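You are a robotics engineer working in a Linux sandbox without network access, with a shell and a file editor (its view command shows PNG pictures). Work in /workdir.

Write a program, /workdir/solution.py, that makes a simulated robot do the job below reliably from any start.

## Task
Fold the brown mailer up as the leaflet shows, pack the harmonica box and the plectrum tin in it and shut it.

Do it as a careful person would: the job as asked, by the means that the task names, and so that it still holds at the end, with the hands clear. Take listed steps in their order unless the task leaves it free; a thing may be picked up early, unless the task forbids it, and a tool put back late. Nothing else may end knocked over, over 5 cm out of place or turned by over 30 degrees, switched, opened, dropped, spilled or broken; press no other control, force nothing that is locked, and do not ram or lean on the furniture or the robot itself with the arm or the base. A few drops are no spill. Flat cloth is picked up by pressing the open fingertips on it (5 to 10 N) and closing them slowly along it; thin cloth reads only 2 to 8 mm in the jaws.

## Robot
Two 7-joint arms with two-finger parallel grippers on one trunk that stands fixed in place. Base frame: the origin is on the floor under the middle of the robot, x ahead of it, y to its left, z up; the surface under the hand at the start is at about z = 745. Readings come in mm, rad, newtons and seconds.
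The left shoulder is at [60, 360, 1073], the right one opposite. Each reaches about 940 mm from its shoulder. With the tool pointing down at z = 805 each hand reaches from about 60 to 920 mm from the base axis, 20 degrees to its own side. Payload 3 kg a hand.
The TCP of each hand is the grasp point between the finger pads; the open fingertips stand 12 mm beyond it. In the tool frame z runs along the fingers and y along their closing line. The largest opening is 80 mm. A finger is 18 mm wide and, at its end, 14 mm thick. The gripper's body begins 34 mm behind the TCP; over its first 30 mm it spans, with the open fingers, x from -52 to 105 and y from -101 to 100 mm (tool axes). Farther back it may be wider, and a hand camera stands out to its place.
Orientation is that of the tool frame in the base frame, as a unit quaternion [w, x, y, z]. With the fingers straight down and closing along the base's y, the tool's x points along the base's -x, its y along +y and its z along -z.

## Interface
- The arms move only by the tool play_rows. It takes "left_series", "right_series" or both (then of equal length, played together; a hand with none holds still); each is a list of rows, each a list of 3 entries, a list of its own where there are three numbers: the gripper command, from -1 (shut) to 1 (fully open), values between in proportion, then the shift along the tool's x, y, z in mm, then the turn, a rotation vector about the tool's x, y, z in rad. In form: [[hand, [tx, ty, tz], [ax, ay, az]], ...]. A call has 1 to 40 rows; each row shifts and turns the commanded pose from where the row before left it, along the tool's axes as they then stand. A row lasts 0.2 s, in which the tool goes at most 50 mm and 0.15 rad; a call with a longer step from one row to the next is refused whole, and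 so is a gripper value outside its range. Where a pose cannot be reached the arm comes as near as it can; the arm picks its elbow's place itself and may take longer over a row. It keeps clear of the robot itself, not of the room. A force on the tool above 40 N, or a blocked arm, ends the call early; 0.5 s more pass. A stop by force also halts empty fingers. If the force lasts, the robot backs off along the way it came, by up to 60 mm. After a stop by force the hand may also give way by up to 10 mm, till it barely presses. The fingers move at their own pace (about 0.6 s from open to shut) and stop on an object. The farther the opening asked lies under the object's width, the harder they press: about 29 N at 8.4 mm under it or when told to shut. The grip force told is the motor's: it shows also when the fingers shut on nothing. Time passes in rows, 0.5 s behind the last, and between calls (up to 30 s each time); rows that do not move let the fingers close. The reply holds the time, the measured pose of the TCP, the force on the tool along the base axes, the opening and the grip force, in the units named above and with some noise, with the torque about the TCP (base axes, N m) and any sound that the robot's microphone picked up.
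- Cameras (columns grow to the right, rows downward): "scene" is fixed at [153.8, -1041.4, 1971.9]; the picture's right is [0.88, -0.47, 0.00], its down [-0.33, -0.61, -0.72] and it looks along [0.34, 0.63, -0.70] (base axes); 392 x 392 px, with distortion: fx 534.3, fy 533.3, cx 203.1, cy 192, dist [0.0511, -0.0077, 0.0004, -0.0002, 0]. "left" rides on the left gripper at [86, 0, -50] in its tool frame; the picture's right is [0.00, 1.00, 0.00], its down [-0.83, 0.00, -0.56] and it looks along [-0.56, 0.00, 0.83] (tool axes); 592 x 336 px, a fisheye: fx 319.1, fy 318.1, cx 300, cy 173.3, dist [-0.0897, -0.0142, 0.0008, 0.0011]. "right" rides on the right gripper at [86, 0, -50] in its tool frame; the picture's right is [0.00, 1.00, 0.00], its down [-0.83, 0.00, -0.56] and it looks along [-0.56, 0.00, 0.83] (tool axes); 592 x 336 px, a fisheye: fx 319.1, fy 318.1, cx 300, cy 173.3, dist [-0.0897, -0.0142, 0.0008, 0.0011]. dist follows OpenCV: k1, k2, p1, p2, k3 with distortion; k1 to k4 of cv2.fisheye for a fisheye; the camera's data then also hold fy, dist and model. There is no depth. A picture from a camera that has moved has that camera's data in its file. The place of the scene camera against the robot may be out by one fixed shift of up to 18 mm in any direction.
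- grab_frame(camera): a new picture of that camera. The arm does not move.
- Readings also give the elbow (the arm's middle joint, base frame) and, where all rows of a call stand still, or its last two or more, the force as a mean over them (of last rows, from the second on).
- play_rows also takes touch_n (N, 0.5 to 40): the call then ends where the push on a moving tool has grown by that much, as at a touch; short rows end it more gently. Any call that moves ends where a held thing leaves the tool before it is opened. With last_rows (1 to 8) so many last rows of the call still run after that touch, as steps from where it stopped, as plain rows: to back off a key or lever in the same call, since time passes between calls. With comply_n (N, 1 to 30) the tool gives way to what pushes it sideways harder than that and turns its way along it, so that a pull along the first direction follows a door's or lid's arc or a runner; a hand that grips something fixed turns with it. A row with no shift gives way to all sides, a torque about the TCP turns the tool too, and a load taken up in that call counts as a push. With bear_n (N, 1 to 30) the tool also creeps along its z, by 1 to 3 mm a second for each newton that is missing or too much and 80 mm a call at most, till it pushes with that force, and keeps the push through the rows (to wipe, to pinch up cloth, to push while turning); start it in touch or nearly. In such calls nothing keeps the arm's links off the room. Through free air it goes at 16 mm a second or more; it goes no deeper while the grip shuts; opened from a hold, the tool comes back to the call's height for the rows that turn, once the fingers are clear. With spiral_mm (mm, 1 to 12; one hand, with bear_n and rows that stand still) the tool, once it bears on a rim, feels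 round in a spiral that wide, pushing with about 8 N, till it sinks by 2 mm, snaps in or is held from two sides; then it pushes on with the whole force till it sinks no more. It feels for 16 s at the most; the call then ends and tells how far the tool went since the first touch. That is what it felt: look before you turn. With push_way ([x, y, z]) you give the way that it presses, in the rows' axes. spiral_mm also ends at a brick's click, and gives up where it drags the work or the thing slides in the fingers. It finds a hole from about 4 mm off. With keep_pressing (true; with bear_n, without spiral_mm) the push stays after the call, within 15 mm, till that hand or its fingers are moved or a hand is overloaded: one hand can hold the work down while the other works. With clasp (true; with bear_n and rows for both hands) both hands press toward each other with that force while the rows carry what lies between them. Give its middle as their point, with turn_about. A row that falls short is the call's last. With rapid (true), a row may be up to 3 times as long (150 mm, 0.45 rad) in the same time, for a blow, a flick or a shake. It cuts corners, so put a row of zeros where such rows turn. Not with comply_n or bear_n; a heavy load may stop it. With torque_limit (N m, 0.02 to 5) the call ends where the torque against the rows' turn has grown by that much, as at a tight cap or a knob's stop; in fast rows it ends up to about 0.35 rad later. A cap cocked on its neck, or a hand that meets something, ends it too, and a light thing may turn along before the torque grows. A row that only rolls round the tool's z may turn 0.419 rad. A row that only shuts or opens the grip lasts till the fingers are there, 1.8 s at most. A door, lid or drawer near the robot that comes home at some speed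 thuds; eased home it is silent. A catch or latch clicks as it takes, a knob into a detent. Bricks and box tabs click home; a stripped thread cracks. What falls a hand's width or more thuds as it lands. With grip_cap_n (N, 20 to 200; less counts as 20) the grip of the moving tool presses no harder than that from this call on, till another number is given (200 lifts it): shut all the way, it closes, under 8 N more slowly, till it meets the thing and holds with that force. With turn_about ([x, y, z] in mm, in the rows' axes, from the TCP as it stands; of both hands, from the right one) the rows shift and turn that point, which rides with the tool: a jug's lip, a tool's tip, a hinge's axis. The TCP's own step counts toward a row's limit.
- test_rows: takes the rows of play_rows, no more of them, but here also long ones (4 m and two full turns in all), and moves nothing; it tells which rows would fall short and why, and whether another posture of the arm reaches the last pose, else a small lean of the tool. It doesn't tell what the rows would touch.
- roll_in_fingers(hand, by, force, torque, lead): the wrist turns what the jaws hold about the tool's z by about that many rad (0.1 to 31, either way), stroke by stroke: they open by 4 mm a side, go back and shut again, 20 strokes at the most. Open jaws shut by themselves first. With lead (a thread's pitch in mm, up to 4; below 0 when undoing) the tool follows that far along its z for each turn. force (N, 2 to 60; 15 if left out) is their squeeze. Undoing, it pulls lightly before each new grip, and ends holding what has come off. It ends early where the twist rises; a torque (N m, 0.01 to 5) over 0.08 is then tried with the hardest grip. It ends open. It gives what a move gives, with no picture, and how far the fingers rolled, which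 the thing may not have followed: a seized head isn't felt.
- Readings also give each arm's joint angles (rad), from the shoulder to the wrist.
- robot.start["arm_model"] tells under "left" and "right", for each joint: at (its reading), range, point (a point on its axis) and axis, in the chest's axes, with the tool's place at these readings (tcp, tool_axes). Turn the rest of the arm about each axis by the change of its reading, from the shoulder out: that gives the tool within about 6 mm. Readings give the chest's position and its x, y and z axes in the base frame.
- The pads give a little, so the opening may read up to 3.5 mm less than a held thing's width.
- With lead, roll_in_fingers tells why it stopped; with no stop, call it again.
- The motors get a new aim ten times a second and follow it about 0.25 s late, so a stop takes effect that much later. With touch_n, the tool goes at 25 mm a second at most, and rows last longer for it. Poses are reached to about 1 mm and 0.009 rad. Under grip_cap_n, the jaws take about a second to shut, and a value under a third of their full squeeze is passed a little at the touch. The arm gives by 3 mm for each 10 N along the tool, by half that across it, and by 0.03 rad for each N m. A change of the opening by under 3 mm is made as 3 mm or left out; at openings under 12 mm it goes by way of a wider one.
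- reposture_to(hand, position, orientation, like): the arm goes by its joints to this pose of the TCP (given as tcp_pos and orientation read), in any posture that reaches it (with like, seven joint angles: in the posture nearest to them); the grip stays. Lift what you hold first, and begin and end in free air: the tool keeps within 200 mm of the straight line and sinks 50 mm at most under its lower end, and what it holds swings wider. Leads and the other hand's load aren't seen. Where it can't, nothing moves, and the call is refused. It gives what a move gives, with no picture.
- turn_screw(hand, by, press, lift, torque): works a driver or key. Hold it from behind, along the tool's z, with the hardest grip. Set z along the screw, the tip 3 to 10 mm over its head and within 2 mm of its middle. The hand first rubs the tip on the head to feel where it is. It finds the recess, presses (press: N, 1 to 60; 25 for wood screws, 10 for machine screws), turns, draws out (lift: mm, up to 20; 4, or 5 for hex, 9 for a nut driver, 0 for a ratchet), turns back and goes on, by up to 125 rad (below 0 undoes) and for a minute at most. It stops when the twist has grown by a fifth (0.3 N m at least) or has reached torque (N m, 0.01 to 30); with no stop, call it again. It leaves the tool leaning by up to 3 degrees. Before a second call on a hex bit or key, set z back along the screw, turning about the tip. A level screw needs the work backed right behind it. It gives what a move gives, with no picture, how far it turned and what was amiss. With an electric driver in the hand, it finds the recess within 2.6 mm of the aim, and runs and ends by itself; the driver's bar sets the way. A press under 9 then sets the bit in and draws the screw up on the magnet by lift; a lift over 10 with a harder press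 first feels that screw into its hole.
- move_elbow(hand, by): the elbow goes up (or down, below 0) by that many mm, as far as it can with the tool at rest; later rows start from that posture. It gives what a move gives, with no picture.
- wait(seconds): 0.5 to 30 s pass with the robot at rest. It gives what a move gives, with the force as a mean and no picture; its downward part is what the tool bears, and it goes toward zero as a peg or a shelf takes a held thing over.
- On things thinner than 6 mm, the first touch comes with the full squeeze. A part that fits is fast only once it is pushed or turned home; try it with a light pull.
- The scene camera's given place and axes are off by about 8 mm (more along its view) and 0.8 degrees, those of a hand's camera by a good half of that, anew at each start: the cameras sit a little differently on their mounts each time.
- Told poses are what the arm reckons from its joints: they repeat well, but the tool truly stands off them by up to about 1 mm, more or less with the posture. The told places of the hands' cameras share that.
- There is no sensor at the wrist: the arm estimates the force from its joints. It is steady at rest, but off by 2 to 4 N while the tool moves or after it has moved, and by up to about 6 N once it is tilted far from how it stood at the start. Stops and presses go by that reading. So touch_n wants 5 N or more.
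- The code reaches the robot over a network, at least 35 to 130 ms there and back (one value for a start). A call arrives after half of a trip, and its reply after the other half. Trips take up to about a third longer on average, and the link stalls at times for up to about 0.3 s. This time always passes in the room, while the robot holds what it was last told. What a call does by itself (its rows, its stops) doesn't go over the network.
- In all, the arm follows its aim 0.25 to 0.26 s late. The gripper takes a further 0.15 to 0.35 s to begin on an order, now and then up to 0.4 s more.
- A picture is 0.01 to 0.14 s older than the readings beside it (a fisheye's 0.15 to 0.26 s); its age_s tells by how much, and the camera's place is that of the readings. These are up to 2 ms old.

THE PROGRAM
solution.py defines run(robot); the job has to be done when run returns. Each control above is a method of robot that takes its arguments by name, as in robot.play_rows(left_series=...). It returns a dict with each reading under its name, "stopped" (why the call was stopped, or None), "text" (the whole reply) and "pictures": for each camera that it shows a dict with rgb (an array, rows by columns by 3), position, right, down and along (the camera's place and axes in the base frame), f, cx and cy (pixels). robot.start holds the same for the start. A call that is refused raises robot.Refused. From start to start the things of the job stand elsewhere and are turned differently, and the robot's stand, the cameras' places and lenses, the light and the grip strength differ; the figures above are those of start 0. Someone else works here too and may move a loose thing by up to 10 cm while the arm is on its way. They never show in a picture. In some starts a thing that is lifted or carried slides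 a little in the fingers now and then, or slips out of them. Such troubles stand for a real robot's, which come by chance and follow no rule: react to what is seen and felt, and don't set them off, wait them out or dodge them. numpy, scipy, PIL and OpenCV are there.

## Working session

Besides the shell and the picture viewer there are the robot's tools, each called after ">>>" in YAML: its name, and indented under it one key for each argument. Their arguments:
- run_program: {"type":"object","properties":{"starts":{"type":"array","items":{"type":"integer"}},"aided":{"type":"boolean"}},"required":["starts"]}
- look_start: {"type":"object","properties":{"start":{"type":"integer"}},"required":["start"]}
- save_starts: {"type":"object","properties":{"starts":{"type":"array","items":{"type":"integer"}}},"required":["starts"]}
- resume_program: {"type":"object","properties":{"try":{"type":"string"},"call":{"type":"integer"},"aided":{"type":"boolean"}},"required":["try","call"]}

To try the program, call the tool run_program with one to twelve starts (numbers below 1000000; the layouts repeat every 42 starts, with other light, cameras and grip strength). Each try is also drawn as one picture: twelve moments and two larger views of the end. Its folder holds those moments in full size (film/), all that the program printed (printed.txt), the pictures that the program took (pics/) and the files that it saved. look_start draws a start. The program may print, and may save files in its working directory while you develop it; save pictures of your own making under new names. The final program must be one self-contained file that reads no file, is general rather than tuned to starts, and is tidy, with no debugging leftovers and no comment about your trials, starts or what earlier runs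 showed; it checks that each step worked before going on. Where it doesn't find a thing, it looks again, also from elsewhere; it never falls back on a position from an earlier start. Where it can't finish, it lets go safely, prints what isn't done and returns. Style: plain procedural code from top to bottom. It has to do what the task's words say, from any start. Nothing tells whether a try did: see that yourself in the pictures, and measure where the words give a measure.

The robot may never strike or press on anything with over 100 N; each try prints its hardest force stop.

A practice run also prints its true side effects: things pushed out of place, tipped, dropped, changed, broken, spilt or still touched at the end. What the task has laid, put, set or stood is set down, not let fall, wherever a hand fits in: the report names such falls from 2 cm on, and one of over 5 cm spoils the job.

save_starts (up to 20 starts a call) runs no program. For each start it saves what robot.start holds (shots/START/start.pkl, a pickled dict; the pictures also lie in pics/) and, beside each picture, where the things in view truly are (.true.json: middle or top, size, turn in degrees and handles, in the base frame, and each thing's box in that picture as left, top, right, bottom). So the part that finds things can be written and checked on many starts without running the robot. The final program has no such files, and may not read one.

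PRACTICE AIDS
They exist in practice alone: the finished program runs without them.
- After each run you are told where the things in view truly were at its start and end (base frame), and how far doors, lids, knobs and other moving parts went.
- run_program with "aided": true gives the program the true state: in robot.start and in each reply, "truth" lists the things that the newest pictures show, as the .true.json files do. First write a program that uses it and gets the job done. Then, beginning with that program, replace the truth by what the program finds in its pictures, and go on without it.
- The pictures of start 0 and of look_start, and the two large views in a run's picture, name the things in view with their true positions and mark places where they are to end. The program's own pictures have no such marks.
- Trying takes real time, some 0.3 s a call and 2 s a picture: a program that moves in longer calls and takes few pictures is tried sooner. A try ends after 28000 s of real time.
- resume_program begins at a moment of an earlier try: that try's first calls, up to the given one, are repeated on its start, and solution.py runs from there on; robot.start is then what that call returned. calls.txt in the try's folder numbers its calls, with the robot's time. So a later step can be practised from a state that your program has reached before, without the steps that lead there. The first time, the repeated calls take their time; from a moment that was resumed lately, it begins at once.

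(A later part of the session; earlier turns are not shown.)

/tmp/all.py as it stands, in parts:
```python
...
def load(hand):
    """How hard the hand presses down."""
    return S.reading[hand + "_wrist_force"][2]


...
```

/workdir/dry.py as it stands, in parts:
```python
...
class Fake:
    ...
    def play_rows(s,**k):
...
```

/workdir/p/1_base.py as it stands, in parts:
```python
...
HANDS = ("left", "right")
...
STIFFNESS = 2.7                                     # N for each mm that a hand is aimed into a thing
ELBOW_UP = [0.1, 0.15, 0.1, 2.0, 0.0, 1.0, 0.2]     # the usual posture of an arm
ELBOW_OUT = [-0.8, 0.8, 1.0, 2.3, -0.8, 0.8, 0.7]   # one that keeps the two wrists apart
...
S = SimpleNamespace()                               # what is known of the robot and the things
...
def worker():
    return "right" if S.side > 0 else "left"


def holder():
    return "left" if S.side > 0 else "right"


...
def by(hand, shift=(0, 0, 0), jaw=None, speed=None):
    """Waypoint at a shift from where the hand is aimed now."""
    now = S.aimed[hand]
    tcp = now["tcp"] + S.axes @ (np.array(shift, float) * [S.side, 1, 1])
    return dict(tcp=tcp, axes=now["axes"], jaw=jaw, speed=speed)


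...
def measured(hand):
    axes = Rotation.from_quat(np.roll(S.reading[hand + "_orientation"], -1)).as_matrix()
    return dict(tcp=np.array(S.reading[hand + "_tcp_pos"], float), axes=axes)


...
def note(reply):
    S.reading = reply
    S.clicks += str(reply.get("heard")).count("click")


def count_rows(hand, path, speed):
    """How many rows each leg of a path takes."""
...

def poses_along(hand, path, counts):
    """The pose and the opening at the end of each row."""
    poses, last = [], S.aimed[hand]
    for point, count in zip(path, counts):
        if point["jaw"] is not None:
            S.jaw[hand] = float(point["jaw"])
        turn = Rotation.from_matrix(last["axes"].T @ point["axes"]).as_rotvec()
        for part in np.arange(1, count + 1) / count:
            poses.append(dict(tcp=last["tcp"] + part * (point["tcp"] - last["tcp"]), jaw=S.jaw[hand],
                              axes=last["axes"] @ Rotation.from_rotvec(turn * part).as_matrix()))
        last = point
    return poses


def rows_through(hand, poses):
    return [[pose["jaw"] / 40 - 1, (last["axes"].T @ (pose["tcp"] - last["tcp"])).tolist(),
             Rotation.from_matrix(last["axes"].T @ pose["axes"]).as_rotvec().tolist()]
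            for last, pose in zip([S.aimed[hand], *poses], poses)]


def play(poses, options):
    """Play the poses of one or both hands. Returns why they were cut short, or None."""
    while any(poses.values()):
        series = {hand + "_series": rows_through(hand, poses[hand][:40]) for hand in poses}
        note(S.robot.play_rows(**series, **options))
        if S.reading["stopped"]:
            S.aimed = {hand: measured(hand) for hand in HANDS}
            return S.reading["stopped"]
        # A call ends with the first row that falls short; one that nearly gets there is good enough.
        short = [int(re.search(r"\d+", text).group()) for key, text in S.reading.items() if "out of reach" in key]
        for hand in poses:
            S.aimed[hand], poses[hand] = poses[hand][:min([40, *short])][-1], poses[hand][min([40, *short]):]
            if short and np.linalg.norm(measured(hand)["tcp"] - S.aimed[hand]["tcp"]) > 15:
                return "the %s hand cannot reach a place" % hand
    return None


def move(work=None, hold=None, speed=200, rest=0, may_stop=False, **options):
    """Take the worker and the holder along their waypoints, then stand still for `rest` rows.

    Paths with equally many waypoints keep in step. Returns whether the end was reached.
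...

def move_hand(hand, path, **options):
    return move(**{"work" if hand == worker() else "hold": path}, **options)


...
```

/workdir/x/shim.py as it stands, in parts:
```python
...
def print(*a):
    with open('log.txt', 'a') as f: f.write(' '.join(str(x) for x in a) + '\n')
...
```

```bash
cd /workdir; cat p/3_layout.py; grep -n "grip_cap" p/*.py; cat runs/051_start195/calls.txt | tail -5; python3 - <<'E'
import pickle
r=pickle.load(open('/workdir/runs/050_start195/rec.pkl','rb'))
for e in r[:5]: print(e['call'],{k:v for k,v in e['r'].items() if k.startswith('left_') and 'joint' not in k})
E
```

```text
# ---------------------------------------------------------------- the table and what lies on it

# Where the hands and the blank pass low over the table during the work (X, X, Y, Y).
WORK_ZONES = ((-335, 335, -150, 130), (-375, 375, -45, 45), (-150, 150, 0, 295), (0, 235, 0, 260))
OVERHANG = 78               # the floor's middle lies this far from the table's edge when the front wall overhangs
NEAREST = 460               # nearer to the robot, the arms are too cramped to fold
SHOULDER = (60, 360)
REACH = 790                 # from the shoulder, with the fingers down
EDGE_BLUR = 3               # by this much the table's colour ends short of its edge
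CORNER = (137.5, 58)        # the corner between an ear and a side wall


def cover(polygons):
    """The cells of the grid under convex polygons, given by points in the base frame."""
    mask = np.zeros(GRID.shape[:2], np.uint8)
    for points in polygons:
        cells = (np.reshape(points, (-1, np.shape(points)[-1]))[:, :2] - GRID[0, 0]) / CELL
        cv2.fillConvexPoly(mask, cv2.convexHull(np.round(cells[:, ::-1]).astype(np.int32)), 1)
    return mask > 0


def placed(state, points):
    """Points of a thing's own frame in the base frame."""
    return np.array(points, float) @ rz(state["yaw"])[:2, :2].T + [state["x"], state["y"]]


def zones(state):
    return cover(placed(state, rectangle(*zone)) for zone in WORK_ZONES)


def footprint(name):
    return cover(faces_of(name, S.mailer if name == "mailer" else S.items[name]))


def shoot_both(place, axes):
    point = at(place, axes, jaw=80)
    move(point, mirrored(point), rest=2)
    for hand in HANDS:
        settle(hand)
    return [shoot(hand) for hand in HANDS]


def update_items(views):
    for name in SIZES:
        state = find_item(name, views)
        if state:
            S.items[name] = state


def survey():
    """Find the blank and the items, map the table, and choose the place to work at."""
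    views = []
    for x, y in ((500, 0), (560, 130), (560, -130)):
        set_frame(x, y, -90)
        views += shoot_both((170, -70, 370), aim(-100, -6)) + shoot_both((230, 60, 300), aim(5))
        blank = find_blank(views)
        if blank:
            S.mailer = calibrate(views, blank)
            green = plan_view(views, "table", 0)
            S.top = cover([GRID[green & blobs(shrink(green | footprint("mailer"), 1))[0]]])
            update_items(views)
            if len(S.items) == len(SIZES):
                break
    else:
        raise RuntimeError("the mailer, the tin or the harmonica box is not to be seen")
    strip = np.stack(np.meshgrid(np.arange(200, 600), np.arange(-250, 251, 10), indexing="ij"), -1)
    on_table = plan_view(views[2:4], "table", 0, strip)
    S.edge = np.percentile(strip[on_table.argmax(0), 0, 0][on_table.any(0)], 30) - EDGE_BLUR
    loose = grow(footprint("mailer"), 3) | grow(footprint(TIN) | footprint(HARMONICA), 9)
    S.clutter = grow(shrink(shrink(S.top, 2) & ~green & ~loose, 1), 1)

    def drawback(place):
        off_table = cover([placed(place, rectangle(-300, 300, 0, 130))]) & ~S.top
        return ((grow(zones(place), 2) & S.clutter).sum() + off_table.sum() / 5
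                + abs(place["y"]) / 20 + abs(place["x"] - 480) / 20)

    S.place = min((dict(x=max(S.edge + depth, NEAREST), y=y, yaw=-90)
                   for depth in range(90, 171, 10) for y in range(-120, 121, 10)), key=drawback)


def look_at_blank():
    """Look at the flat blank and the items with both hands."""
    for x, y, height in ((S.mailer["x"], S.mailer["y"], 300), (520, 0, 380)):
        set_frame(np.clip(x, 440, 600), np.clip(y, -120, 120), -90)
        point = at((190, -30, height), aim(-30))
        reposture(worker(), point, ELBOW_UP)
        reposture(holder(), mirrored(point), ELBOW_UP)
        views = shoot_both((190, -30, height), aim(-30))
        update_items(views)
        blank = find_blank(views)
        if blank:
            S.mailer = blank
            return
    raise RuntimeError("the flat mailer is not to be seen")


# ---------------------------------------------------------------- picking up and setting down

def side_of(state):
    return 1 if state["y"] < S.place["y"] else -1


def in_reach(state, side):
    return np.hypot(state["x"] - SHOULDER[0], state["y"] + side * SHOULDER[1]) < REACH


def cramped(name):
    """Whether the item lies too far away for an upright hand, or too near a big thing."""
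    item = S.items[name]
    body = cover([placed(item, rectangle(-29, 29, -101, 101))])
    return not in_reach(item, side_of(item)) or (body & grow(shrink(S.clutter, 10), 10)).any()


def over_item(state, height, lean=0, **options):
    """Waypoint above an item with the jaws across it. A leaning hand takes it by its near end."""
    azimuth = wrap((state["yaw"] - S.yaw) * S.side + 80, 180) - 80
    x, y = local(state["x"], state["y"]) + 1.5 * lean * np.array(cos_sin(azimuth))
    return at((x, y, height), aim(azimuth, lean), **options)


def has_item(name):
    return 15 < opening(worker()) < SIZES[name][1] + 8


def seek(name):
    """Look for an item from high above with the worker, at one place after another."""
    for x, y in ((260, 40), (200, 180), (150, -60)):
        move(at((x, y, 330), aim(-50), jaw=80), rest=2)
        state = find_item(name, [shoot(worker())])
        if state:
            S.items[name] = state
            return
    raise RuntimeError("the %s is not to be seen" % name)


def pick(name, height, lean=0):
    """Take an item with the worker's fingertips at a height, after a last look from right above it."""
    hand = worker()
    for _ in range(6):
        was = S.items[name]
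        move(over_item(was, 130, lean, jaw=80), rest=2)
        settle(hand)
        state = find_item(name, [shoot(hand)])
        if not state:
            seek(name)
            continue
        S.items[name] = state
        if np.hypot(state["x"] - was["x"], state["y"] - was["y"]) > 20:
            continue
        move([over_item(state, 90, lean), over_item(state, 36, lean)], rest=1)
        if move(over_item(state, height, lean), speed=25, touch_n=8, may_stop=True):
            move(by(hand, jaw=0), rest=6, grip_cap_n=24, may_stop=True)
            if has_item(name):
                S.carried = name
                return
        move(by(hand, jaw=80), rest=3, grip_cap_n=200)
        move(by(hand, (0, 0, 90)))
    raise RuntimeError("the %s cannot be picked up" % name)


def carry(path, speed=150):
    """Move the carried item. Returns whether it is still in the hand."""
    arrived = move(path, speed=speed, rest=1, may_stop=True)
    if not arrived:
        move(by(worker()), rest=4, may_stop=True)
    if has_item(S.carried):
        return arrived or move(path[-1], speed=speed, rest=1)
    S.carried = None
    move([by(worker(), (0, 0, 60), jaw=80)], grip_cap_n=200)
    return False


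def release(gap):
    move(by(worker(), jaw=min(80, opening(worker()) + gap)), rest=4, grip_cap_n=200)
    S.carried = None


def put_down():
    """Set down whatever is carried, right where the hand is."""
    if S.carried:
        move(by(worker(), (0, 0, TABLE + 19 - measured(worker())["tcp"][2])), speed=25, touch_n=6, may_stop=True)
        release(6)


def parking_spot(name, avoid, side):
    """The free spot on one side of the work place that lies nearest to the item, or None."""
    length, width, _ = SIZES[name]
    item = S.items[name]
    taken = avoid | ~grow(S.top, 2) | footprint("mailer") | grow(footprint(TIN if name == HARMONICA else HARMONICA), 8)
    own = np.ones((int(width + 24) // CELL | 1, int(length + 24) // CELL | 1), np.uint8)
    hand = np.ones((170 // CELL | 1, 80 // CELL | 1), np.uint8)
    free = (cv2.dilate(taken.astype(np.uint8), own) | cv2.dilate(S.clutter.astype(np.uint8), own)
            | cv2.dilate(S.clutter.astype(np.uint8), hand)) == 0
    ahead, aside = np.moveaxis(GRID - [S.place["x"], S.place["y"]], -1, 0)
    free &= (ahead < 300) & (-side * aside > 200) & (-side * aside < 340)
    distance = np.linalg.norm(GRID - [item["x"], item["y"]], axis=2) + ahead
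    return dict(zip("xy", GRID[free][distance[free].argmin()]), yaw=-90) if free.any() else None


def park(name, spot):
    """Carry an item low over the table to a spot and set it down there."""
    lean = 15 if cramped(name) else 0
    pick(name, 9, lean)
    if carry([by(worker(), (0, -2 * lean, 36)), over_item(spot, 45, lean), over_item(spot, 22, lean)]):
        move(over_item(spot, 8, lean), speed=20, touch_n=6, may_stop=True)
        release(25)
        S.items[name] = spot
        move(by(worker(), (0, 0, 100)))


# ---------------------------------------------------------------- laying the blank straight

def between(start, end, part):
    return dict(x=start["x"] + part * (end["x"] - start["x"]), y=start["y"] + part * (end["y"] - start["y"]),
                yaw=start["yaw"] + part * wrap(end["yaw"] - start["yaw"]))


def swept(start, end):
    """The cells that the blank and the pushing fingers pass over."""
    states = [between(start, end, part) for part in np.linspace(0, 1, 9)]
    fingers = rectangle(-175, 175, -85, 85)
    return cover([*(placed(state, fingers) for state in states),
                  *(polygon for state in states for polygon in faces_of("mailer", state)[::2])])


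def stroke_toward(start, goal):
    """As much of the way to the goal as two fingers in corners of the blank can push it at once.

    Returns the end state and, for the right and the left wall, whether the finger stands behind it
    (+1) or before it (-1).
    """
    turn = np.clip(wrap(goal["yaw"] - start["yaw"]), -50, 50)
    in_line = (24 - np.sign(turn) * start["yaw"]) % 180     # after this turn the arms would cross
    if in_line > 10:
        turn = np.clip(turn, -in_line - 6, in_line + 6)
    axes = rz(start["yaw"] + turn / 2)[:2, :2]
    shift = axes.T @ [goal["x"] - start["x"], goal["y"] - start["y"]]
    swing = 150 * np.radians(abs(turn))
    if abs(turn) > 15 or abs(shift[1]) < swing and abs(shift[0]) < 1.3 * abs(turn):
        shift *= min(1, 1.3 * abs(turn) / (np.linalg.norm(shift) + 1e-9))
        corners = (-1, 1) if turn > 0 else (1, -1)
    elif shift[1] > abs(shift[0]):
        shift, corners = np.array([np.clip(shift[0], -shift[1] / 2, shift[1] / 2), max(shift[1], swing)]), (-1, -1)
    else:
        shift, corners = np.array([shift[0], min(shift[1], -swing)]), (1, 1)
    x, y = axes @ shift
    return dict(x=start["x"] + x, y=start["y"] + y, yaw=start["yaw"] + turn), corners


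def plan_strokes(state):
    """The strokes that take the blank to the table's edge, with its front wall toward the robot."""
    goal = dict(S.place, x=S.edge + OVERHANG)
    turning = dict(S.place, x=S.edge + 165, y=np.clip(S.place["y"], -60, 60))
    strokes = []
    while len(strokes) < 8:
        turn = abs(wrap(goal["yaw"] - state["yaw"]))
        if turn < 2.5 and abs(state["x"] - goal["x"]) < 4 and abs(state["y"] - goal["y"]) < 15:
            break
        end, corners = stroke_toward(state, turning if turn > 15 else goal)
        far = np.hypot(state["x"] - turning["x"], state["y"] - turning["y"]) > 25
        if turn > 15 and far and (grow(swept(state, end), 2) & S.clutter).any():
            end, corners = stroke_toward(state, dict(turning, yaw=state["yaw"]))
        strokes.append((state, end, corners))
        state = end
    return strokes


def push_blank(start, end, corners):
    """Set a shut hand on the table in each of two corners of the blank and push it along."""
    middle = between(start, end, 0.5)
    walls = sorted((1, -1), key=lambda wall: placed(middle, (wall * 150, corners[wall < 0] * 67))[1])
    axes = aim(180 - 90 * round(middle["yaw"] / 90))
    aside, along = CORNER + abs(axes @ (8.8, FINGER, 0))[:2]

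    def fingers(state, gap, heights, speed=None):
        set_frame(state["x"], state["y"], state["yaw"])
        return [at((wall * (aside + max(gap - 1, 0)), corners[wall < 0] * (along + gap), height),
                   axes, jaw=0, speed=speed) for wall, height in zip(walls, heights)]

    def apart(state):
        """Raised hands, on their own sides of the table and not too near the shoulders."""
        right, left = fingers(state, 8, (70, 70))
        spread = np.array([0, max(0, 300 - left["tcp"][1] + right["tcp"][1]) / 2, 0])
        return [dict(point, tcp=np.maximum(point["tcp"] + shift, [390, -np.inf, 0]))
                for point, shift in ((right, -spread), (left, spread))]

    def go(*pairs, **options):
        move([pair[0] for pair in pairs], [pair[1] for pair in pairs], **options)

    go(apart(start), fingers(start, 8, (35, 35)), fingers(start, 8, (7, 7), 80), rest=1)
    go(fingers(start, 8, (-1.5, -1.5), 6), rest=1, may_stop=True)
    heights = [max(measured(hand)["tcp"][2] - FINGERTIPS[2] - TABLE, -0.7) + 0.7 for hand in (worker(), holder())]
    if max(heights) < 2.5:
        parts = np.linspace(0, 1, 2 + int(abs(end["yaw"] - start["yaw"]) / 6))
        go(fingers(start, 8, heights, 20), fingers(start, 1, heights, 30),
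           *[fingers(between(start, end, part), 0, heights, 70) for part in parts],
           fingers(end, 0.1, heights, 0.5), fingers(end, 7, (3, 3), 40))
        start = end
    go(fingers(start, 8, (40, 40)), apart(start))


def clear_the_way(strokes):
    """Set an item aside that lies where the work needs room. Returns whether there was one."""
    needed = zones(S.place if strokes else dict(S.place, y=S.mailer["y"]))
    passed = [swept(start, end) for start, end, _ in strokes]
    ever, next_up = np.any([needed, *passed], 0), [*passed, needed][0]
    for name in SIZES:
        own = side_of(S.items[name])
        sides = (own, -own) if in_reach(S.items[name], -own) else (own,)
        for avoid, side in ((avoid, side) for avoid in (ever, next_up) for side in sides):
            in_the_way = (footprint(name) & avoid).any() or avoid is ever and cramped(name)
            spot = parking_spot(name, avoid, side) if in_the_way else None
            if spot:
                S.side = side
                move(hold=at((-430, -60, 300), aim(-150)))
                park(name, spot)
                stand_by(worker())
                return True
    return False


def lay_out():
    """Clear the items out of the way and push the blank to the table's edge."""
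    for attempt in range(16):
        strokes = plan_strokes(S.mailer)
        try:
            if attempt < 10 and clear_the_way(strokes):
                S.side = 1
            elif strokes:
                push_blank(*strokes[0])
            else:
                set_frame(S.mailer["x"], S.mailer["y"], S.mailer["yaw"])
                return
        except RuntimeError as trouble:
            print("Trouble while laying out: %s" % trouble)
            put_down()
            S.side = 1
            for hand in HANDS:
                move_hand(hand, by(hand, (0, 0, max(0, TABLE + 120 - S.aimed[hand]["tcp"][2]))), speed=80, may_stop=True)
        look_at_blank()
    raise RuntimeError("the blank cannot be laid straight")

p/3_layout.py:152:            move(by(hand, jaw=0), rest=6, grip_cap_n=24, may_stop=True)
p/3_layout.py:156:        move(by(hand, jaw=80), rest=3, grip_cap_n=200)
p/3_layout.py:169:    move([by(worker(), (0, 0, 60), jaw=80)], grip_cap_n=200)
p/3_layout.py:174:    move(by(worker(), jaw=min(80, opening(worker()) + gap)), rest=4, grip_cap_n=200)
98 225.9 s grab_frame
99 228.6 s reposture_to
100 233.7 s play_rows
101 235.2 s play_rows
102 236.5 s play_rows
100 {'left_tcp_pos': [421.7, 157.4, 785.5], 'left_orientation': [0.123, 0.71, 0.693, -0.024], 'left_wrist_force': [-1.0, 0.1, -0.4], 'left_wrist_torque': [0.23, -0.1, 0.08], 'left_grip_width': 9.6, 'left_gripper_force': 0.1, 'left_elbow': [225.9, 278.1, 1342.0]}
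101 {'left_tcp_pos': [423.4, 158.2, 777.6], 'left_orientation': [0.123, 0.71, 0.693, -0.023], 'left_wrist_force': [-1.2, -0.3, 3.3], 'left_wrist_torque': [0.31, -0.04, -0.02], 'left_grip_width': 9.5, 'left_gripper_force': 0.0, 'left_elbow': [237.0, 279.0, 1335.1]}
102 {'left_tcp_pos': [424.2, 158.0, 778.2], 'left_orientation': [0.122, 0.711, 0.692, -0.022], 'left_wrist_force': [1.3, 0.9, 4.4], 'left_mean force': [0.32, 0.81, 3.99], 'left_wrist_torque': [0.4, -0.04, -0.04], 'left_grip_width': 2.8, 'left_gripper_force': 36.4, 'left_elbow': [236.9, 277.9, 1334.9]}
103 {'left_tcp_pos': [424.1, 157.8, 778.1], 'left_orientation': [0.122, 0.71, 0.693, -0.022], 'left_wrist_force': [1.3, 0.0, 3.6], 'left_wrist_torque': [0.38, -0.02, 0.01], 'left_grip_width': 2.8, 'left_gripper_force': 36.6, 'left_elbow': [235.9, 278.2, 1334.9]}
105 {'left_tcp_pos': [423.7, 157.6, 778.1], 'left_orientation': [0.121, 0.711, 0.692, -0.022], 'left_wrist_force': [-0.6, 0.1, 6.6], 'left_wrist_torque': [0.47, 0.01, -0.11], 'left_grip_width': 2.8, 'left_gripper_force': 37.0, 'left_elbow': [236.0, 278.0, 1336.0]}
```

```bash
cd /workdir; cp -r p p_bak_051; python3 - <<'E'
import re
s=open('p/1_base.py').read()
a=s.index('def poses_along'); b=s.index('def move_hand')
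new='''def poses_along(hand, path, counts):
    """The pose and the opening at the end of each row."""
    poses, last, jaw = [], S.aimed[hand], S.jaw[hand]
    for point, count in zip(path, counts):
        jaw = jaw if point["jaw"] is None else float(point["jaw"])
        turn = Rotation.from_matrix(last["axes"].T @ point["axes"]).as_rotvec()
        for part in np.arange(1, count + 1) / count:
            poses.append(dict(tcp=last["tcp"] + part * (point["tcp"] - last["tcp"]), jaw=jaw, speed=None,
                              axes=last["axes"] @ Rotation.from_rotvec(turn * part).as_matrix()))
        last = point
    return poses


def plan(paths, speed, rest):
    """Equally many poses for each hand. Paths with equally many waypoints keep in step."""
    counts = {hand: count_rows(hand, path, speed) for hand, path in paths.items()}
    if len(counts) == 2 and len(counts["left"]) == len(counts["right"]):
        counts = dict.fromkeys(HANDS, np.maximum(counts["left"], counts["right"]))
    poses = {hand: poses_along(hand, path, counts[hand]) for hand, path in paths.items()}
    total = max(map(len, poses.values()), default=0) + rest
    return {hand: row + row[-1:] * (total - len(row)) for hand, row in poses.items()}


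def rows_through(hand, poses):
    return [[pose["jaw"] / 40 - 1, (last["axes"].T @ (pose["tcp"] - last["tcp"])).tolist(),
             Rotation.from_matrix(last["axes"].T @ pose["axes"]).as_rotvec().tolist()]
            for last, pose in zip([S.aimed[hand], *poses], poses)]


def play(poses, **options):
    """Play the poses of one or both hands and strike off those reached. Returns why they were cut short, or None."""
    while any(poses.values()):
        series = {hand + "_series": rows_through(hand, poses[hand][:40]) for hand in poses}
        note(S.robot.play_rows(**series, grip_cap_n=GRIP, **options))
        stop = S.reading["stopped"]
        short = [text for key, text in S.reading.items() if "out of reach" in key]
        rows = re.findall(r"\\d+", stop or " ".join(short))
        for hand in poses:
            done = min(int(rows[0]) if rows else 40, 40, len(poses[hand]))
            S.aimed[hand] = poses[hand][done - 1]
            S.jaw[hand] = S.aimed[hand]["jaw"]
            del poses[hand][:done - bool(stop)]
        if stop:
            S.aimed = {hand: measured(hand) for hand in HANDS}
            return stop
        # A call ends with the first row that falls short; one that nearly gets there is good enough.
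        if short and any(np.linalg.norm(measured(hand)["tcp"] - S.aimed[hand]["tcp"]) > 15 for hand in poses):
            return "a place is out of reach"
    return None


def move(work=None, hold=None, speed=200, rest=0, may_stop=False, **options):
    """Take the worker and the holder along their waypoints, then stand still for `rest` rows.

    After a jolt that trips the force limit they go on gently, unless a stop is allowed for.
    Returns whether the end was reached.
    """
    poses = plan({hand: [path] if isinstance(path, dict) else path
                  for hand, path in ((worker(), work), (holder(), hold)) if path}, speed, rest)
    held = {holder(): [dict(S.aimed[holder()], jaw=None, speed=8)]} if S.holding and not hold else {}
    for tries_left in (2, 1, 0):
        trouble = play(poses, **options)
        if not trouble:
            return True
        play(plan(held, 8, 1))                          # a stop also lets the holder's press off
        if may_stop:
            return False
        if not tries_left or "force" not in trouble or play(plan({hand: poses[hand][:1] for hand in poses}, 12, 1)):
            break
    raise RuntimeError("a move was cut short: %s" % trouble)


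'''
s=s[:a]+new+s[b:]
s=s.replace('''ELBOW_UP = [''','''GRIP = 22                                           # N; no grip is harder than that
ELBOW_UP = [''',1)
open('p/1_base.py','w').write(s)
s=open('p/3_layout.py').read()
s=s.replace(', grip_cap_n=24','').replace(', grip_cap_n=200','')
s=s.replace('move([by(worker(), (0, 0, 60), jaw=80)])','move(by(worker(), (0, 0, 60), jaw=80))')
open('p/3_layout.py','w').write(s)
E
grep -n "out of reach" runs/04[89]*/log.txt | head -5; grep -rn "out of reach" dry.py | head; grep -h "stopped in" runs/04*/log.txt | sed 's/.*stopped in/stopped in/' | cut -c1-90 | sed 's/[0-9]\+/N/g' | sort | uniq -c; grep -h '!! call' runs/04*/log.txt | grep -v "stopped in" | sed 's/[0-9]\+/N/g' | cut -c1-150 | sort | uniq -c | sort -rn | head -20
```

```text
runs/048_start165/log.txt:12:Trouble while laying out: a move was cut short: out of reach
runs/048_start165/log.txt:15:Trouble while laying out: a move was cut short: out of reach
runs/048_start165/log.txt:18:Trouble while laying out: a move was cut short: out of reach
runs/048_start165/log.txt:21:Trouble while laying out: a move was cut short: out of reach
runs/048_start165/log.txt:24:Trouble while laying out: a move was cut short: out of reach
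      4 stopped in row N (left hand): the force on the tool changed by as much as was asked; the c
      7 stopped in row N (left hand): the force on the tool passed its limit at N N ']
      1 stopped in row N (left hand): the force on the tool passed its limit at N N (the reading
      4 stopped in row N (left hand): the force on the tool passed its limit at N N (the readings
      1 stopped in row N (left hand): the held thing left the tool; the commanded pose is now the 
      2 stopped in row N (right hand): the force on the tool changed by as much as was asked; the 
      9 stopped in row N (right hand): the force on the tool passed its limit at N N ']
      5 stopped in row N (right hand): the force on the tool passed its limit at N N (the readin
      3 stopped in row N (right hand): the force on the tool passed its limit at N N (the reading
      1 stopped in row N (right hand): the held thing left the tool; the commanded pose is now th
      5 stopped in row N (right hand): the held thing left the tool; the commanded pose is now the
     19    !! call N ['right hand : row N (row N: the arm is stretched; short by N.N mm and N.N rad)']
      3    !! call N ['right hand : row N (row N: joint N at its end ; short by N.N mm and N.N rad)']
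      3    !! call N ['right hand : row N (row N:  meet the other arm; short by N.N mm and N.N rad)']
      1    !! call N ['the left forearm leant on something, up to N N']
```

```bash
cd /workdir; python3 - <<'E'
s=open('p/1_base.py').read()
s=s.replace('''if not tries_left or "force" not in trouble or play(''','''if not tries_left or play(''')
s=s.replace('''    After a jolt that trips the force limit they go on gently, unless a stop is allowed for.
''','''    After a jolt that stops them they go on gently, unless a stop is allowed for.
''')
open('p/1_base.py','w').write(s)
s=open('x/e.py').read()
s=s.replace(', grip_cap_n=200','').replace(', grip_cap_n=20','')
open('x/e.py','w').write(s)
E
timeout 500 python3 dry.py 27 | tail -8 | cut -c1-200; ./mk truth verbose=roll_inner_wall extra=x/e.py resume=049_start195:3
```

```text
## 27 380 475 [np.int64(480), np.int64(95), -90]
  park plectrum tin {'x': np.int64(648), 'y': np.int64(-192), 'yaw': -90}
  push [458.  95. -90.] (1, 1)
The mailer is folded, packed and shut.
  427s 
resume 049_start195 call 98
```

>>> resume_program:
  try: "runs/049_start195"
  call: 98
  aided: true

```text
start 195: the program ran to its end; ended at 332 s after 53 calls; force stops 0; side effects: band mailer front is still touched; picture: runs/052_start195/film.png
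truly, at the start (base frame, mm): brown mailer middle [536.0, 157.0, 746.0], turned -78.0 degrees; harmonica box middle [707.0, 374.0, 756.0], turned -4.0 degrees; brown mailer inside top [540.0, 158.0, 748.0], turned -78.0 degrees; plectrum tin middle [751.0, -166.0, 754.0], turned -129.0 degrees; brown mailer right inner wall middle [575.0, -28.0, 746.0], turned to 0.0 degrees (shut 90.0, open 0.0); reel table middle [565.0, -320.0, 752.0], turned -90.0 degrees; empty reel middle [690.0, -352.0, 750.0], turned -90.0 degrees; brown mailer left inner wall middle [496.0, 342.0, 746.0], turned to 0.0 degrees (shut 90.0, open 0.0); brown mailer left wall top middle [504.0, 309.0, 746.0], turned to 0.0 degrees (shut 90.0, open 0.0); brown mailer right wall top middle [568.0, 6.0, 746.0], turned to 0.0 degrees (shut 90.0, open 0.0); brown mailer left outer wall middle [511.0, 275.0, 746.0], turned to -0.0 degrees (shut 90.0, open 0.0); reel nut middle [490.0, -305.0, 752.0], turned -90.0 degrees; brown mailer left back ear middle [598.0, 283.0, 746.0], turned to 0.0 degrees (shut 90.0, open 0.0); brown mailer right outer wall middle [560.0, 40.0, 746.0], turned to -0.0 degrees (shut 90.0, open 0.0); brown mailer left front ear middle [428.0, 247.0, 746.0], turned to -0.0 degrees (shut 90.0, open 0.0); brown mailer right back ear middle [643.0, 68.0, 746.0], turned to 0.0 degrees (shut 90.0, open 0.0)
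truly, at the end (base frame, mm): brown mailer middle [483.0, 92.0, 747.0], turned -91.0 degrees; harmonica box middle [707.0, 374.0, 756.0], turned -4.0 degrees; brown mailer inside top [487.0, 92.0, 748.0], turned -91.0 degrees; plectrum tin middle [648.0, -194.0, 754.0], turned -90.0 degrees; brown mailer left front ear middle [453.0, 182.0, 776.0], turned to 78.9 degrees (shut 90.0, open 0.0); brown mailer front wall middle [427.0, 92.0, 778.0], turned to 91.0 degrees (shut 90.0, open 0.0); brown mailer left outer wall middle [484.0, 212.0, 747.0], turned to 0.7 degrees (shut 90.0, open 0.0); brown mailer left back ear middle [517.0, 180.0, 778.0], turned to 82.9 degrees (shut 90.0, open 0.0); brown mailer left wall top middle [485.0, 247.0, 747.0], turned to -0.1 degrees (shut 90.0, open 0.0); brown mailer back wall middle [541.0, 91.0, 778.0], turned to 87.6 degrees (shut 90.0, open 0.0); brown mailer left inner wall middle [485.0, 281.0, 748.0], turned to 0.1 degrees (shut 90.0, open 0.0); brown mailer left lid wing middle [545.0, 192.0, 865.0], turned to 0.0 degrees (shut 90.0, open 0.0); brown mailer right front ear middle [452.0, 7.0, 776.0], turned to 89.5 degrees (shut 90.0, open 0.0); brown mailer right inner wall middle [482.0, 11.0, 779.0], turned to 91.9 degrees (shut 90.0, open 0.0); brown mailer lid middle [544.0, 91.0, 864.0], turned to 0.5 degrees (shut 90.0, open 0.0); brown mailer right wall top middle [482.0, 7.0, 810.0], turned to 87.5 degrees (shut 90.0, open 0.0)
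truly, parts that move: brown mailer right inner wall turns from 90 (shut) to 0 (open) degrees: 0 at the start, -0.6 to 111.2 on the way, 91.9 at the end; brown mailer left inner wall turns from 90 (shut) to 0 (open) degrees: 0 at the start, 0 to 0.1 on the way, 0.1 at the end; brown mailer left wall top turns from 90 (shut) to 0 (open) degrees: 0 at the start, -0.1 to 0 on the way, -0.1 at the end; brown mailer right wall top turns from 90 (shut) to 0 (open) degrees: 0 at the start, -0.7 to 90.8 on the way, 87.5 at the end; brown mailer left outer wall turns from 90 (shut) to 0 (open) degrees: -0 at the start, -0 to 14.5 on the way, 0.7 at the end; brown mailer left back ear turns from 90 (shut) to 0 (open) degrees: 0 at the start, 0 to 88.3 on the way, 82.9 at the end; brown mailer right outer wall turns from 90 (shut) to 0 (open) degrees: -0 at the start, -2.3 to 90.4 on the way, 89.6 at the end; brown mailer left front ear turns from 90 (shut) to 0 (open) degrees: -0 at the start, -0 to 80.2 on the way, 78.9 at the end
```

```bash
cd /workdir; ./lg | cut -c1-230
```

```text
== /workdir/runs/052_start195
#### step 3 fold_side_walls from call 98
102 237s hold_leaning_front |l w2.9 |r F1,-1,15 e0,2,6 > F=81 B=52 lfe=79 lbe=88 rfe=77 rbe=90
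107 254s straighten_walls |l F-1,-1,6 e0,1,3 w2.9 > F=92 B=91
      seen ok 0.04 -0.5,-1.4,0.4 B 92/91
114 269s raise_side_wall |l F-1,0,6 e0,1,3 w2.9 > rfe=89 ro=85 rt=9 ri=5
116 272s   . |l F-3,3,7 w2.9 > B=83
117 272s   . |l F-2,2,7 w2.9 > ro=90 rt=19 ri=12
118 273s   . |l F-3,2,7 w2.9 > rt=49
119 275s   . |l F-2,2,6 w2.9 > rt=77
120 276s   . |l F-2,1,7 w2.9 > rt=85 ri=34
121 277s   . |l F-3,0,8 w2.9 |r F4,0,6 w40.3 > rt=89 ri=46
122 278s   . |l F-2,2,6 w2.9 > ri=56
123 279s   . |l F-3,1,7 w2.9 > ri=67
124 280s   . |l F-1,2,6 w2.9 |r w20.1 > ri=74
124 280s roll_inner_wall |l F-1,2,6 w2.9 |r w20.1
   125 lean         tip [83.5  4.3 25.8] F [-3.1  0.4  0.1] w 32.0 gf 0.7 o 89.0 t 89.6 i 74.6 tab 64.1,3.7 B 84
   126 pinch        tip [87.4  4.5 26.3] F [1.3 0.5 4.2] w 13.3 gf 22.2 o 90.4 t 69.1 i 110.9 tab 81.9,3.1 B 83
   127 up 7.5       tip [84.8  4.6 25.7] F [ 1.5  1.1 -0.5] w 9.3 gf 11.6 o 90.2 t 68.8 i 111.2 tab 81.9,3.1 B 83
   128 g 14.0       tip [83.8  3.9 25.5] F [-2.7 -0.   0.5] w 14.5 gf 0.5 o 89.5 t 71.5 i 102.3 tab 74.9,3.4 B 82
   129 g 8.8        tip [85.1  1.7 25.8] F [0.9 0.6 0.1] w 9.2 gf 36.3 o 90.2 t 69.0 i 111.0 tab 81.9,3.1 B 82
   130 g 14.0       tip [83.8  2.5 25.7] F [-1.7 -0.  -0.9] w 14.3 gf 0.7 o 89.6 t 70.3 i 104.0 tab 75.5,3.4 B 82
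   131 g 8.0        tip [85.   2.  25.9] F [3.4 0.8 0.7] w 9.3 gf 17.6 o 90.1 t 69.4 i 110.6 tab 81.9,3.1 B 82
   132 g 14.0       tip [83.9  1.4 25.8] F [-1.2  0.2  0.5] w 14.4 gf 0.7 o 89.6 t 70.1 i 104.2 tab 75.5,3.4 B 82
   133 g 7.0        tip [84.9  1.7 25.9] F [2.8 1.5 0.3] w 9.3 gf 12.3 o 90.2 t 69.2 i 110.8 tab 81.9,3.1 B 82
   134 g 14.0       tip [83.8  4.  25.3] F [-0.6  0.8  0.2] w 14.4 gf 0.5 o 89.6 t 70.3 i 104.2 tab 75.7,3.4 B 82
   135 g 5.5        tip [85.   2.  25.6] F [2.1 1.1 0.4] w 9.2 gf 24.9 o 90.2 t 69.2 i 110.8 tab 81.9,3.1 B 82
   136 g 9.0        tip [84.9  2.8 25.6] F [2.4 1.3 0.3] w 9.1 gf 37.2 o 90.2 t 69.1 i 110.9 tab 81.9,3.1 B 82
   137 g 14         tip [83.2  2.8 25.6] F [-0.9  0.3 -0.8] w 14.3 gf 0.3 o 89.5 t 69.8 i 103.9 tab 74.9,3.5 B 82
   138 cap 0        tip [84.9  2.4 25.7] F [ 2.1  1.1 -0.5] w 9.2 gf 24.4 o 90.0 t 69.2 i 110.8 tab 81.9,3.1 B 82
   139 g 14         tip [83.9  4.1 25.7] F [-0.4  1.2 -0.2] w 14.4 gf 1.1 o 89.8 t 69.3 i 105.4 tab 76.0,3.4 B 82
   140 g 8.5        tip [84.9  2.8 23.3] F [3.1 1.7 3. ] w 9.3 gf 18.1 o 90.1 t 69.3 i 110.7 tab 81.9,3.1 B 82
   141 palm 16      tip [84.7  2.8 23.1] F [ 6.6 -1.1 19.4] w 9.3 gf 18.3 o 90.4 t 70.6 i 109.4 tab 81.9,2.9 B 82
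   142 palm 12      tip [84.8  3.  21.5] F [ 6.9 -1.4 23.6] w 9.3 gf 18.2 o 90.3 t 72.6 i 107.5 tab 81.9,2.7 B 83
   143 open         tip [84.1  2.9 23.2] F [-0.2 -0.2 -0.6] w 14.3 gf 0.1 o 89.9 t 74.5 i 104.6 tab 80.7,2.6 B 83
   !! call 144 ['heard: click, click']
   144 palm 16      tip [83.1  4.4 20.5] F [ 1.1 -0.9 10.8] w 14.3 gf 0.0 o 90.2 t 80.0 i 99.3 tab 80.8,1.9 B 83
   145 cap 0        tip [84.7  3.1 20.5] F [ 2.2 -0.7 11.7] w 9.3 gf 24.3 o 90.0 t 82.1 i 98.3 tab 82.0,1.7 B 88
   146 open         tip [84.  5. 23.] F [-0.9 -0.3 -0.7] w 15.4 gf 0.1 o 89.6 t 81.5 i 97.7 tab 80.7,1.8 B 88
   147 home         tip [82.9  4.8 19.6] F [ 0.9 -0.2 18.5] w 15.4 gf 0.0 o 90.4 t 88.6 i 91.8 tab 82.0,0.9 B 88
   148 off          tip [84.1  4.4 23.4] F [-0.   0.3 -0.4] w 30.4 gf 0.1 o 89.6 t 87.5 i 91.9 tab 80.8,1.1 B 88
   149 away         tip [220.3  -1.4 150.1] F [ 0.   0.3 -1.3] w 30.4 gf 0.0 o 89.6 t 87.5 i 91.9 tab 80.8,1.1 B 88
149 329s latch_inner_wall |l F-3,1,8 w2.9 > B=88 lbe=83 ri=92
      seen ok 0.08 0.6,-0.4,0.1 
151 332s FAILED the right wall does not stay up |l F-2,2,6 w2.9
fold_side_wall:1217 < fold_side_walls:1407 < run:1601
```

```bash
cd /workdir; cat p/2_sight.py; cat vt.py | head -40
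```

```text
# ---------------------------------------------------------------- the shapes of the things

def rectangle(x0, x1, y0, y1):
    return [(x0, y0), (x1, y0), (x1, y1), (x0, y1)]


def mailer_panels():
    """The flat blank: each panel's parent, a point and the axis of its crease, and its outline."""
    ear = [(85, 59.5), (136, 59.5), (136, 101), (112, 116), (85, 116)]
    wing = [(77, 122), (95, 127), (112, 142), (130, 168), (130, 203), (77, 222)]
    tuck = [(-72, 229.5), (72, 229.5), (72, 270), (66, 280), (56, 286), (-56, 286), (-66, 280), (-72, 270)]
    panels = {
        "floor": (None, None, None, rectangle(-88, 88, -56.5, 56.5)),
        "front": ("floor", (0, -56.5, 0), (-1, 0, 0), rectangle(-85, 85, -119, -56.5)),
        "back": ("floor", (0, 56.5, 0), (1, 0, 0), rectangle(-85, 85, 56.5, 120)),
        "lid": ("back", (0, 120, 0), (1, 0, 0), rectangle(-77, 77, 120, 229.5)),
        "tuck": ("lid", (0, 229.5, 0), (1, 0, 0), tuck),
    }
    for side, sign in (("right ", 1), ("left ", -1)):
        for name, parent, crease, outline in (
                ("front ear", "front", 85, [(x, -y) for x, y in ear]),
                ("back ear", "back", 85, ear),
                ("wing", "lid", 77, wing),
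                ("outer", "floor", 88, rectangle(88, 151.5, -58, 58)),
                ("top", side + "outer", 151.5, rectangle(151.5, 158, -53, 53)),
                ("inner", side + "top", 158, [(158, -53), (218.3, -50), (218.3, 50), (158, 53)])):
            panels[side + name] = (parent, (sign * crease, 0, 0), (0, -sign, 0),
                                   [(sign * x, y) for x, y in outline])
    return panels


def face(corners):
    """The edges of a convex face, repeated to make eight."""
    corners = np.array(corners, float)
    return np.resize(np.stack([corners, np.roll(corners, -1, 0)], 1), (8, 2, 3))


def slab(length, width, top):
    foot = rectangle(-length / 2, length / 2, -width / 2, width / 2)
    sides = [face([(*a, 0), (*b, 0), (*b, top), (*a, top)]) for a, b in zip(foot, foot[1:] + foot[:1])]
    return np.array(sides + [face([(*corner, top) for corner in foot])])


PANELS = mailer_panels()
PANEL_FACES = {name: np.array([face([(x, y, z) for x, y in panel[3]]) for z in (-1.5, 1.5)])
               for name, panel in PANELS.items()}
TIN, HARMONICA = "plectrum tin", "harmonica box"
SIZES = {TIN: (79, 51, 19), HARMONICA: (105, 34, 22)}
ITEM_FACES = {name: slab(*size) for name, size in SIZES.items()}


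def faces_of(name, state):
    """The faces of a thing in the base frame.

    The mailer's state holds the angle of each crease, an item's the height where its colour begins.
    """
    if name in SIZES:
        lowest = min(state.get("foot", 0), SIZES[name][2] - 1)
        faces = np.maximum(ITEM_FACES[name], [-np.inf, -np.inf, lowest]) + [0, 0, state.get("z", 0)]
    else:
        tipped = rx(-state.get("tip", 0))
        poses = {"floor": (tipped, [0, 56.5, 1.5] - tipped @ [0, 56.5, 0])}
        for panel, (parent, point, axis, _) in PANELS.items():
            if parent:
                axes, origin = poses[parent]
                folded = axes @ spin(axis, state.get(panel, 0))
                poses[panel] = (folded, origin + (axes - folded) @ point)
        faces = np.concatenate([PANEL_FACES[panel] @ axes.T + origin for panel, (axes, origin) in poses.items()])
    return faces @ rz(state["yaw"]).T + [state["x"], state["y"], TABLE]


# ---------------------------------------------------------------- pictures

# Colours as (log red/green, log green/blue) against the table's own, and how far they may stray.
COLOURS = {"table": ((0, 0), 0.08), "mailer": ((0.33, 0.16), 0.10),
           TIN: ((0.9, 0.15), 0.36), HARMONICA: ((-0.11, -0.38), 0.15)}
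CELL = 4
GRID = np.stack(np.meshgrid(np.arange(160, 1080, CELL), np.arange(-720, 720, CELL), indexing="ij"), -1)


def make_view(hand, picture):
    """A picture with its colours sorted. A camera's first picture tells how it shows the green table."""
    logs = np.log(cv2.GaussianBlur(picture["rgb"].astype(np.float32), (0, 0), 0.8) + 4)
    chroma = logs[..., :2] - logs[..., 1:]
    lit = logs.mean(2) > 3
    if hand not in S.green:
        tints = chroma[lit & (chroma[..., 0] < 0)]
        S.green[hand] = np.percentile(tints, [30, 50], axis=0).diagonal()
        for radius in (0.15, 0.1, 0.06, 0.06):
            S.green[hand] = np.median(tints[np.linalg.norm(tints - S.green[hand], axis=1) < radius], 0)
    chroma = chroma - S.green[hand]
    masks = {name: lit & (np.linalg.norm(chroma - colour, axis=2) < radius)
             for name, (colour, radius) in COLOURS.items()}
    return dict(picture, hand=hand, chroma=chroma, masks=masks)


def shoot(hand):
    return make_view(hand, S.robot.grab_frame(camera=hand)["pictures"][hand])


def camera(view, mount=None):
    """The place and axes of a view's camera, corrected for how it sits on its mount."""
    mount = S.mount[view["hand"]] if mount is None else mount
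    axes = np.column_stack([view["right"], view["down"], view["along"]])
    return view["position"] + axes @ mount[:3], axes @ rx(mount[3]) @ ry(mount[4]) @ rz(mount[5])


def fisheye(view, angle):
    return angle * np.polyval([*view["dist"][3::-1], 1], angle ** 2)


def pixels_of(view, points):
    eye, axes = camera(view)
    x, y, z = np.moveaxis((points - eye) @ axes, -1, 0)
    radius = np.hypot(x, y) + 1e-9
    scale = fisheye(view, np.minimum(np.arctan2(radius, z), 1.35)) / radius
    return x * scale * view["f"] + view["cx"], y * scale * view["fy"] + view["cy"]


def rays_of(view, pixels):
    """Unit rays through (column, row) pixels, in the camera's axes."""
    flat = (pixels - [view["cx"], view["cy"]]) / [view["f"], view["fy"]]
    radius = np.linalg.norm(flat, axis=1) + 1e-9
    angles = np.linspace(0, 1.35, 200)
    angle = np.interp(radius, fisheye(view, angles), angles)
    return np.column_stack([flat * (np.sin(angle) / radius)[:, None], np.cos(angle)])


def plan_view(views, name, height, grid=GRID):
    """The cells of a grid in which a view shows the colour at that height."""
    points = np.dstack([grid, np.full(grid.shape[:2], TABLE + height)])
    seen = np.zeros(grid.shape[:2], bool)
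    for view in views:
        columns, rows = np.float32(pixels_of(view, points))
        seen |= cv2.remap(view["masks"][name].astype(np.uint8), columns, rows, cv2.INTER_NEAREST) > 0
    return seen


def grow(mask, cells):
    return cv2.dilate(mask.astype(np.uint8), cv2.getStructuringElement(cv2.MORPH_ELLIPSE, (2 * cells + 1,) * 2)) > 0


def shrink(mask, cells):
    return ~grow(~mask, cells)


def blobs(mask):
    """The connected parts of a mask, largest first."""
    count, labels, stats, _ = cv2.connectedComponentsWithStats(mask.astype(np.uint8))
    return [labels == 1 + i for i in np.argsort(-stats[1:count, cv2.CC_STAT_AREA])[:4]]


def samples(view, name, centre, reach):
    """Rays near a place that meet the thing (+1), its outline (0) or the ground about it (-1)."""
    colour = np.array(COLOURS[name][0])
    score = view["chroma"] @ colour / (colour @ colour) - 0.55
    thing = shrink(view["masks"][name], 1)
    ground = shrink(view["masks"]["table"] | view["masks"]["mailer"] & (name in SIZES), 1)
    border = grow(thing, 4) & grow(ground, 4)
    outline = []
    for down, right in ((0, 1), (1, 0)):
        after = np.roll(score, (-down, -right), (0, 1))
        rows, columns = np.nonzero(border & (score * after < 0))
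        part = score[rows, columns] / (score - after)[rows, columns]
        outline.append(np.column_stack([columns + right * part, rows + down * part]))
    eye, axes = camera(view)
    toward = (np.array([*centre, TABLE + 10]) - eye) @ axes
    groups = []
    for pixels, most in ((np.argwhere(thing)[:, ::-1], 150), (np.vstack(outline), 450), (np.argwhere(ground)[:, ::-1], 300)):
        rays = rays_of(view, pixels)
        rays = rays[np.linalg.norm(np.cross(rays, toward), axis=1) < reach]
        groups.append(np.random.default_rng(0).permutation(rays)[:most])
    return view, np.vstack(groups), np.repeat([1, 0, -1], [len(rays) for rays in groups])


def misfits(faces, sampled, mounts=None):
    """By how many pixels each sample disagrees with the silhouette of the faces."""
    errors = []
    for view, rays, labels in sampled:
        eye, axes = camera(view, mounts[view["hand"]] if mounts else None)
        edges = (faces - eye) @ axes
        normals = np.cross(edges[:, :, 0], edges[:, :, 1])
        inward = np.where(np.sum(normals[:, 0] * edges.mean((1, 2)), 1) < 0, -1, 1)
        normals *= inward[:, None, None] / np.linalg.norm(normals, axis=2, keepdims=True)
        outside = -(normals @ rays.T).min(1).max(0) * view["f"]
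        errors.append(np.where(labels == 0, outside, np.maximum(labels * outside, 0)))
    return np.concatenate(errors)


def badness(errors, scale):
    return np.mean(errors ** 2 / (errors ** 2 + scale ** 2))


def solve(errors_at, start, spread, scales):
    """Robust least squares from coarse to fine, drawn toward the start by its spread."""
    values, prior = start.copy(), np.diag(1 / spread ** 2)
    for scale in scales:
        errors = errors_at(values)
        slopes = np.array([errors_at(values + step) - errors for step in 0.05 * np.eye(len(values))]) / 0.05
        weighted = slopes / (2 * scale * (1 + (errors / scale) ** 2)) ** 2
        values -= np.linalg.solve(weighted @ slopes.T + prior, weighted @ errors + prior @ (values - start))
    return values


def fit(name, guess, spread, sampled, coarse=15):
    """The state near a guess that suits the samples best, and the share of its outline that they miss."""
    def errors_at(values):
        return misfits(faces_of(name, {**guess, **dict(zip(spread, values))}), sampled)

    values = solve(errors_at, np.array([guess.get(key, 0) for key in spread], float),
                   np.array(list(spread.values()), float), np.geomspace(coarse, 1.2, 12))
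    errors, labels = errors_at(values), np.concatenate([labels for _, _, labels in sampled])
    wrong = np.sum(np.abs(errors[labels >= 0]) > 3) + np.sum(errors[labels < 0] > 3)
    return {**guess, **dict(zip(spread, values))}, wrong / max(np.sum(labels >= 0), 1) + (np.sum(labels == 0) < 25)


def best_fit(name, guesses, spread, sampled):
    """Fit from the likeliest of many guesses."""
    ranked = sorted(guesses, key=lambda guess: badness(misfits(faces_of(name, guess), sampled), 12))
    return min((fit(name, guess, spread, sampled) for guess in ranked[:3]), key=lambda result: result[1])


def find_item(name, views, z=0):
    """The state of the tin or the harmonica box, or None if the views do not show it."""
    length, width, height = SIZES[name]
    found = []
    for blob in blobs(shrink(grow(plan_view(views, name, z + height) & S.top, 6), 7)):
        x, y = GRID[blob].mean(0)
        if 0.15 < blob.sum() * CELL ** 2 / (length * width) < 2.5:
            guesses = [dict(x=x, y=y, z=z, yaw=yaw, foot=12) for yaw in range(0, 180, 15)]
            sampled = [samples(view, name, (x, y), 85) for view in views]
            found.append(best_fit(name, guesses, dict(x=30, y=30, yaw=30, foot=5), sampled))
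    state, missed = min(found, key=lambda result: result[1], default=(None, 1))
    return state if missed < 0.4 else None


def find_blank(views):
    """The state of the flat blank, or None if the views do not show it."""
    for blob in blobs(shrink(plan_view(views, "mailer", 3), 2))[:1]:
        middle = GRID[blob].mean(0)
        guesses = []
        for yaw in range(-180, 180, 10):
            x, y = middle - rz(yaw)[:2, 1] * 55
            guesses.append(dict(x=x, y=y, yaw=yaw))
        sampled = [samples(view, "mailer", middle, 270) for view in views]
        state, missed = best_fit("mailer", guesses, dict(x=40, y=40, yaw=15), sampled)
        if missed < 0.6:
            return state
    return None


def calibrate(views, blank):
    """Work out how each camera sits on its hand from views of the blank taken from different sides."""
    sampled = [samples(view, "mailer", (blank["x"], blank["y"]), 300) for view in views]

    def errors_at(values):
        return misfits(faces_of("mailer", dict(zip(("x", "y", "yaw"), values))), sampled,
                       dict(left=values[3:9], right=values[9:]))

    values = solve(errors_at, np.r_[blank["x"], blank["y"], blank["yaw"], np.zeros(12)],
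                   np.r_[20, 20, 5, [4, 4, 4, 0.5, 0.5, 0.5] * 2], np.geomspace(10, 0.8, 14))
    S.mount = dict(left=values[3:9], right=values[9:])
    return dict(zip(("x", "y", "yaw"), values))


def track(views, changed):
    """Bring the mailer's state up to date. `changed` gives the range of each angle that is in doubt."""
    spread = {**dict.fromkeys(list(PANELS)[1:], 4), **dict.fromkeys(changed, 12), "x": 8, "y": 8, "yaw": 3}
    sampled = [samples(view, "mailer", (S.mailer["x"], S.mailer["y"]), 330) for view in views]

    def refined(state):
        for coarse in (8, 3):
            for key, (low, high) in changed.items():
                options = [{**state, key: angle} for angle in np.arange(low, high + 1, 5.0)]
                state = min(options, key=lambda option: badness(misfits(faces_of("mailer", option), sampled), 6)
                            + 4e-5 * abs(option[key] - S.mailer.get(key, 0)))
            state, missed = fit("mailer", state, spread, sampled, coarse)
        return state, missed

    state, missed = refined(S.mailer)
    if missed > 0.2:
        shifts = range(-100, 101, 25)
        guesses = [{**S.mailer, "x": S.mailer["x"] + x, "y": S.mailer["y"] + y, "yaw": S.mailer["yaw"] + yaw}
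                   for x in shifts for y in shifts for yaw in (-15, 0, 15)]
        moved, _ = best_fit("mailer", guesses, dict(x=30, y=30, yaw=15), sampled)
        state, missed = min((state, missed), refined(moved), key=lambda result: result[1])
    if missed < 0.3:
        S.mailer = state
    return missed < 0.3

"""offline vision helpers: exec the program parts"""
import sys; sys.path.insert(0,'/workdir')
import pickle, glob, time, dev
for f in sorted(glob.glob('/workdir/p/[123]_*.py')): exec(compile(open(f).read(),f,'exec'))
np.set_printoptions(precision=2,suppress=True,linewidth=150)
L=pickle.load(open('/workdir/layouts.pkl','rb'))
def reset(): S.green={}; S.mount={h:np.zeros(6) for h in HANDS}
def overlay(view,name,state,sampled=None,k=2):
    im=cv2.resize(view['rgb'],None,fx=k,fy=k,interpolation=cv2.INTER_CUBIC)
    if state is not None:
        F=faces_of(name,state).reshape(-1,2,3); t=np.linspace(0,1,8)[None,:,None]; P=F[:,:1]*(1-t)+F[:,1:]*t
        u,v=pixels_of(view,P); cv2.polylines(im,list(np.round(((np.stack([u,v],-1)+.5)*k-.5)*8).astype(np.int32)),False,(255,0,255),1,cv2.LINE_AA,3)
    if sampled is not None:
        _,rays,lab=sampled; eye,ax=camera(view); u,v=pixels_of(view,eye+rays@ax.T*300)
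        for a,b,l in zip(u,v,lab): cv2.circle(im,(int((a+.5)*k),int((b+.5)*k)),1,{1:(255,0,0),0:(255,255,0),-1:(0,0,255)}[l],-1)
    return im
```

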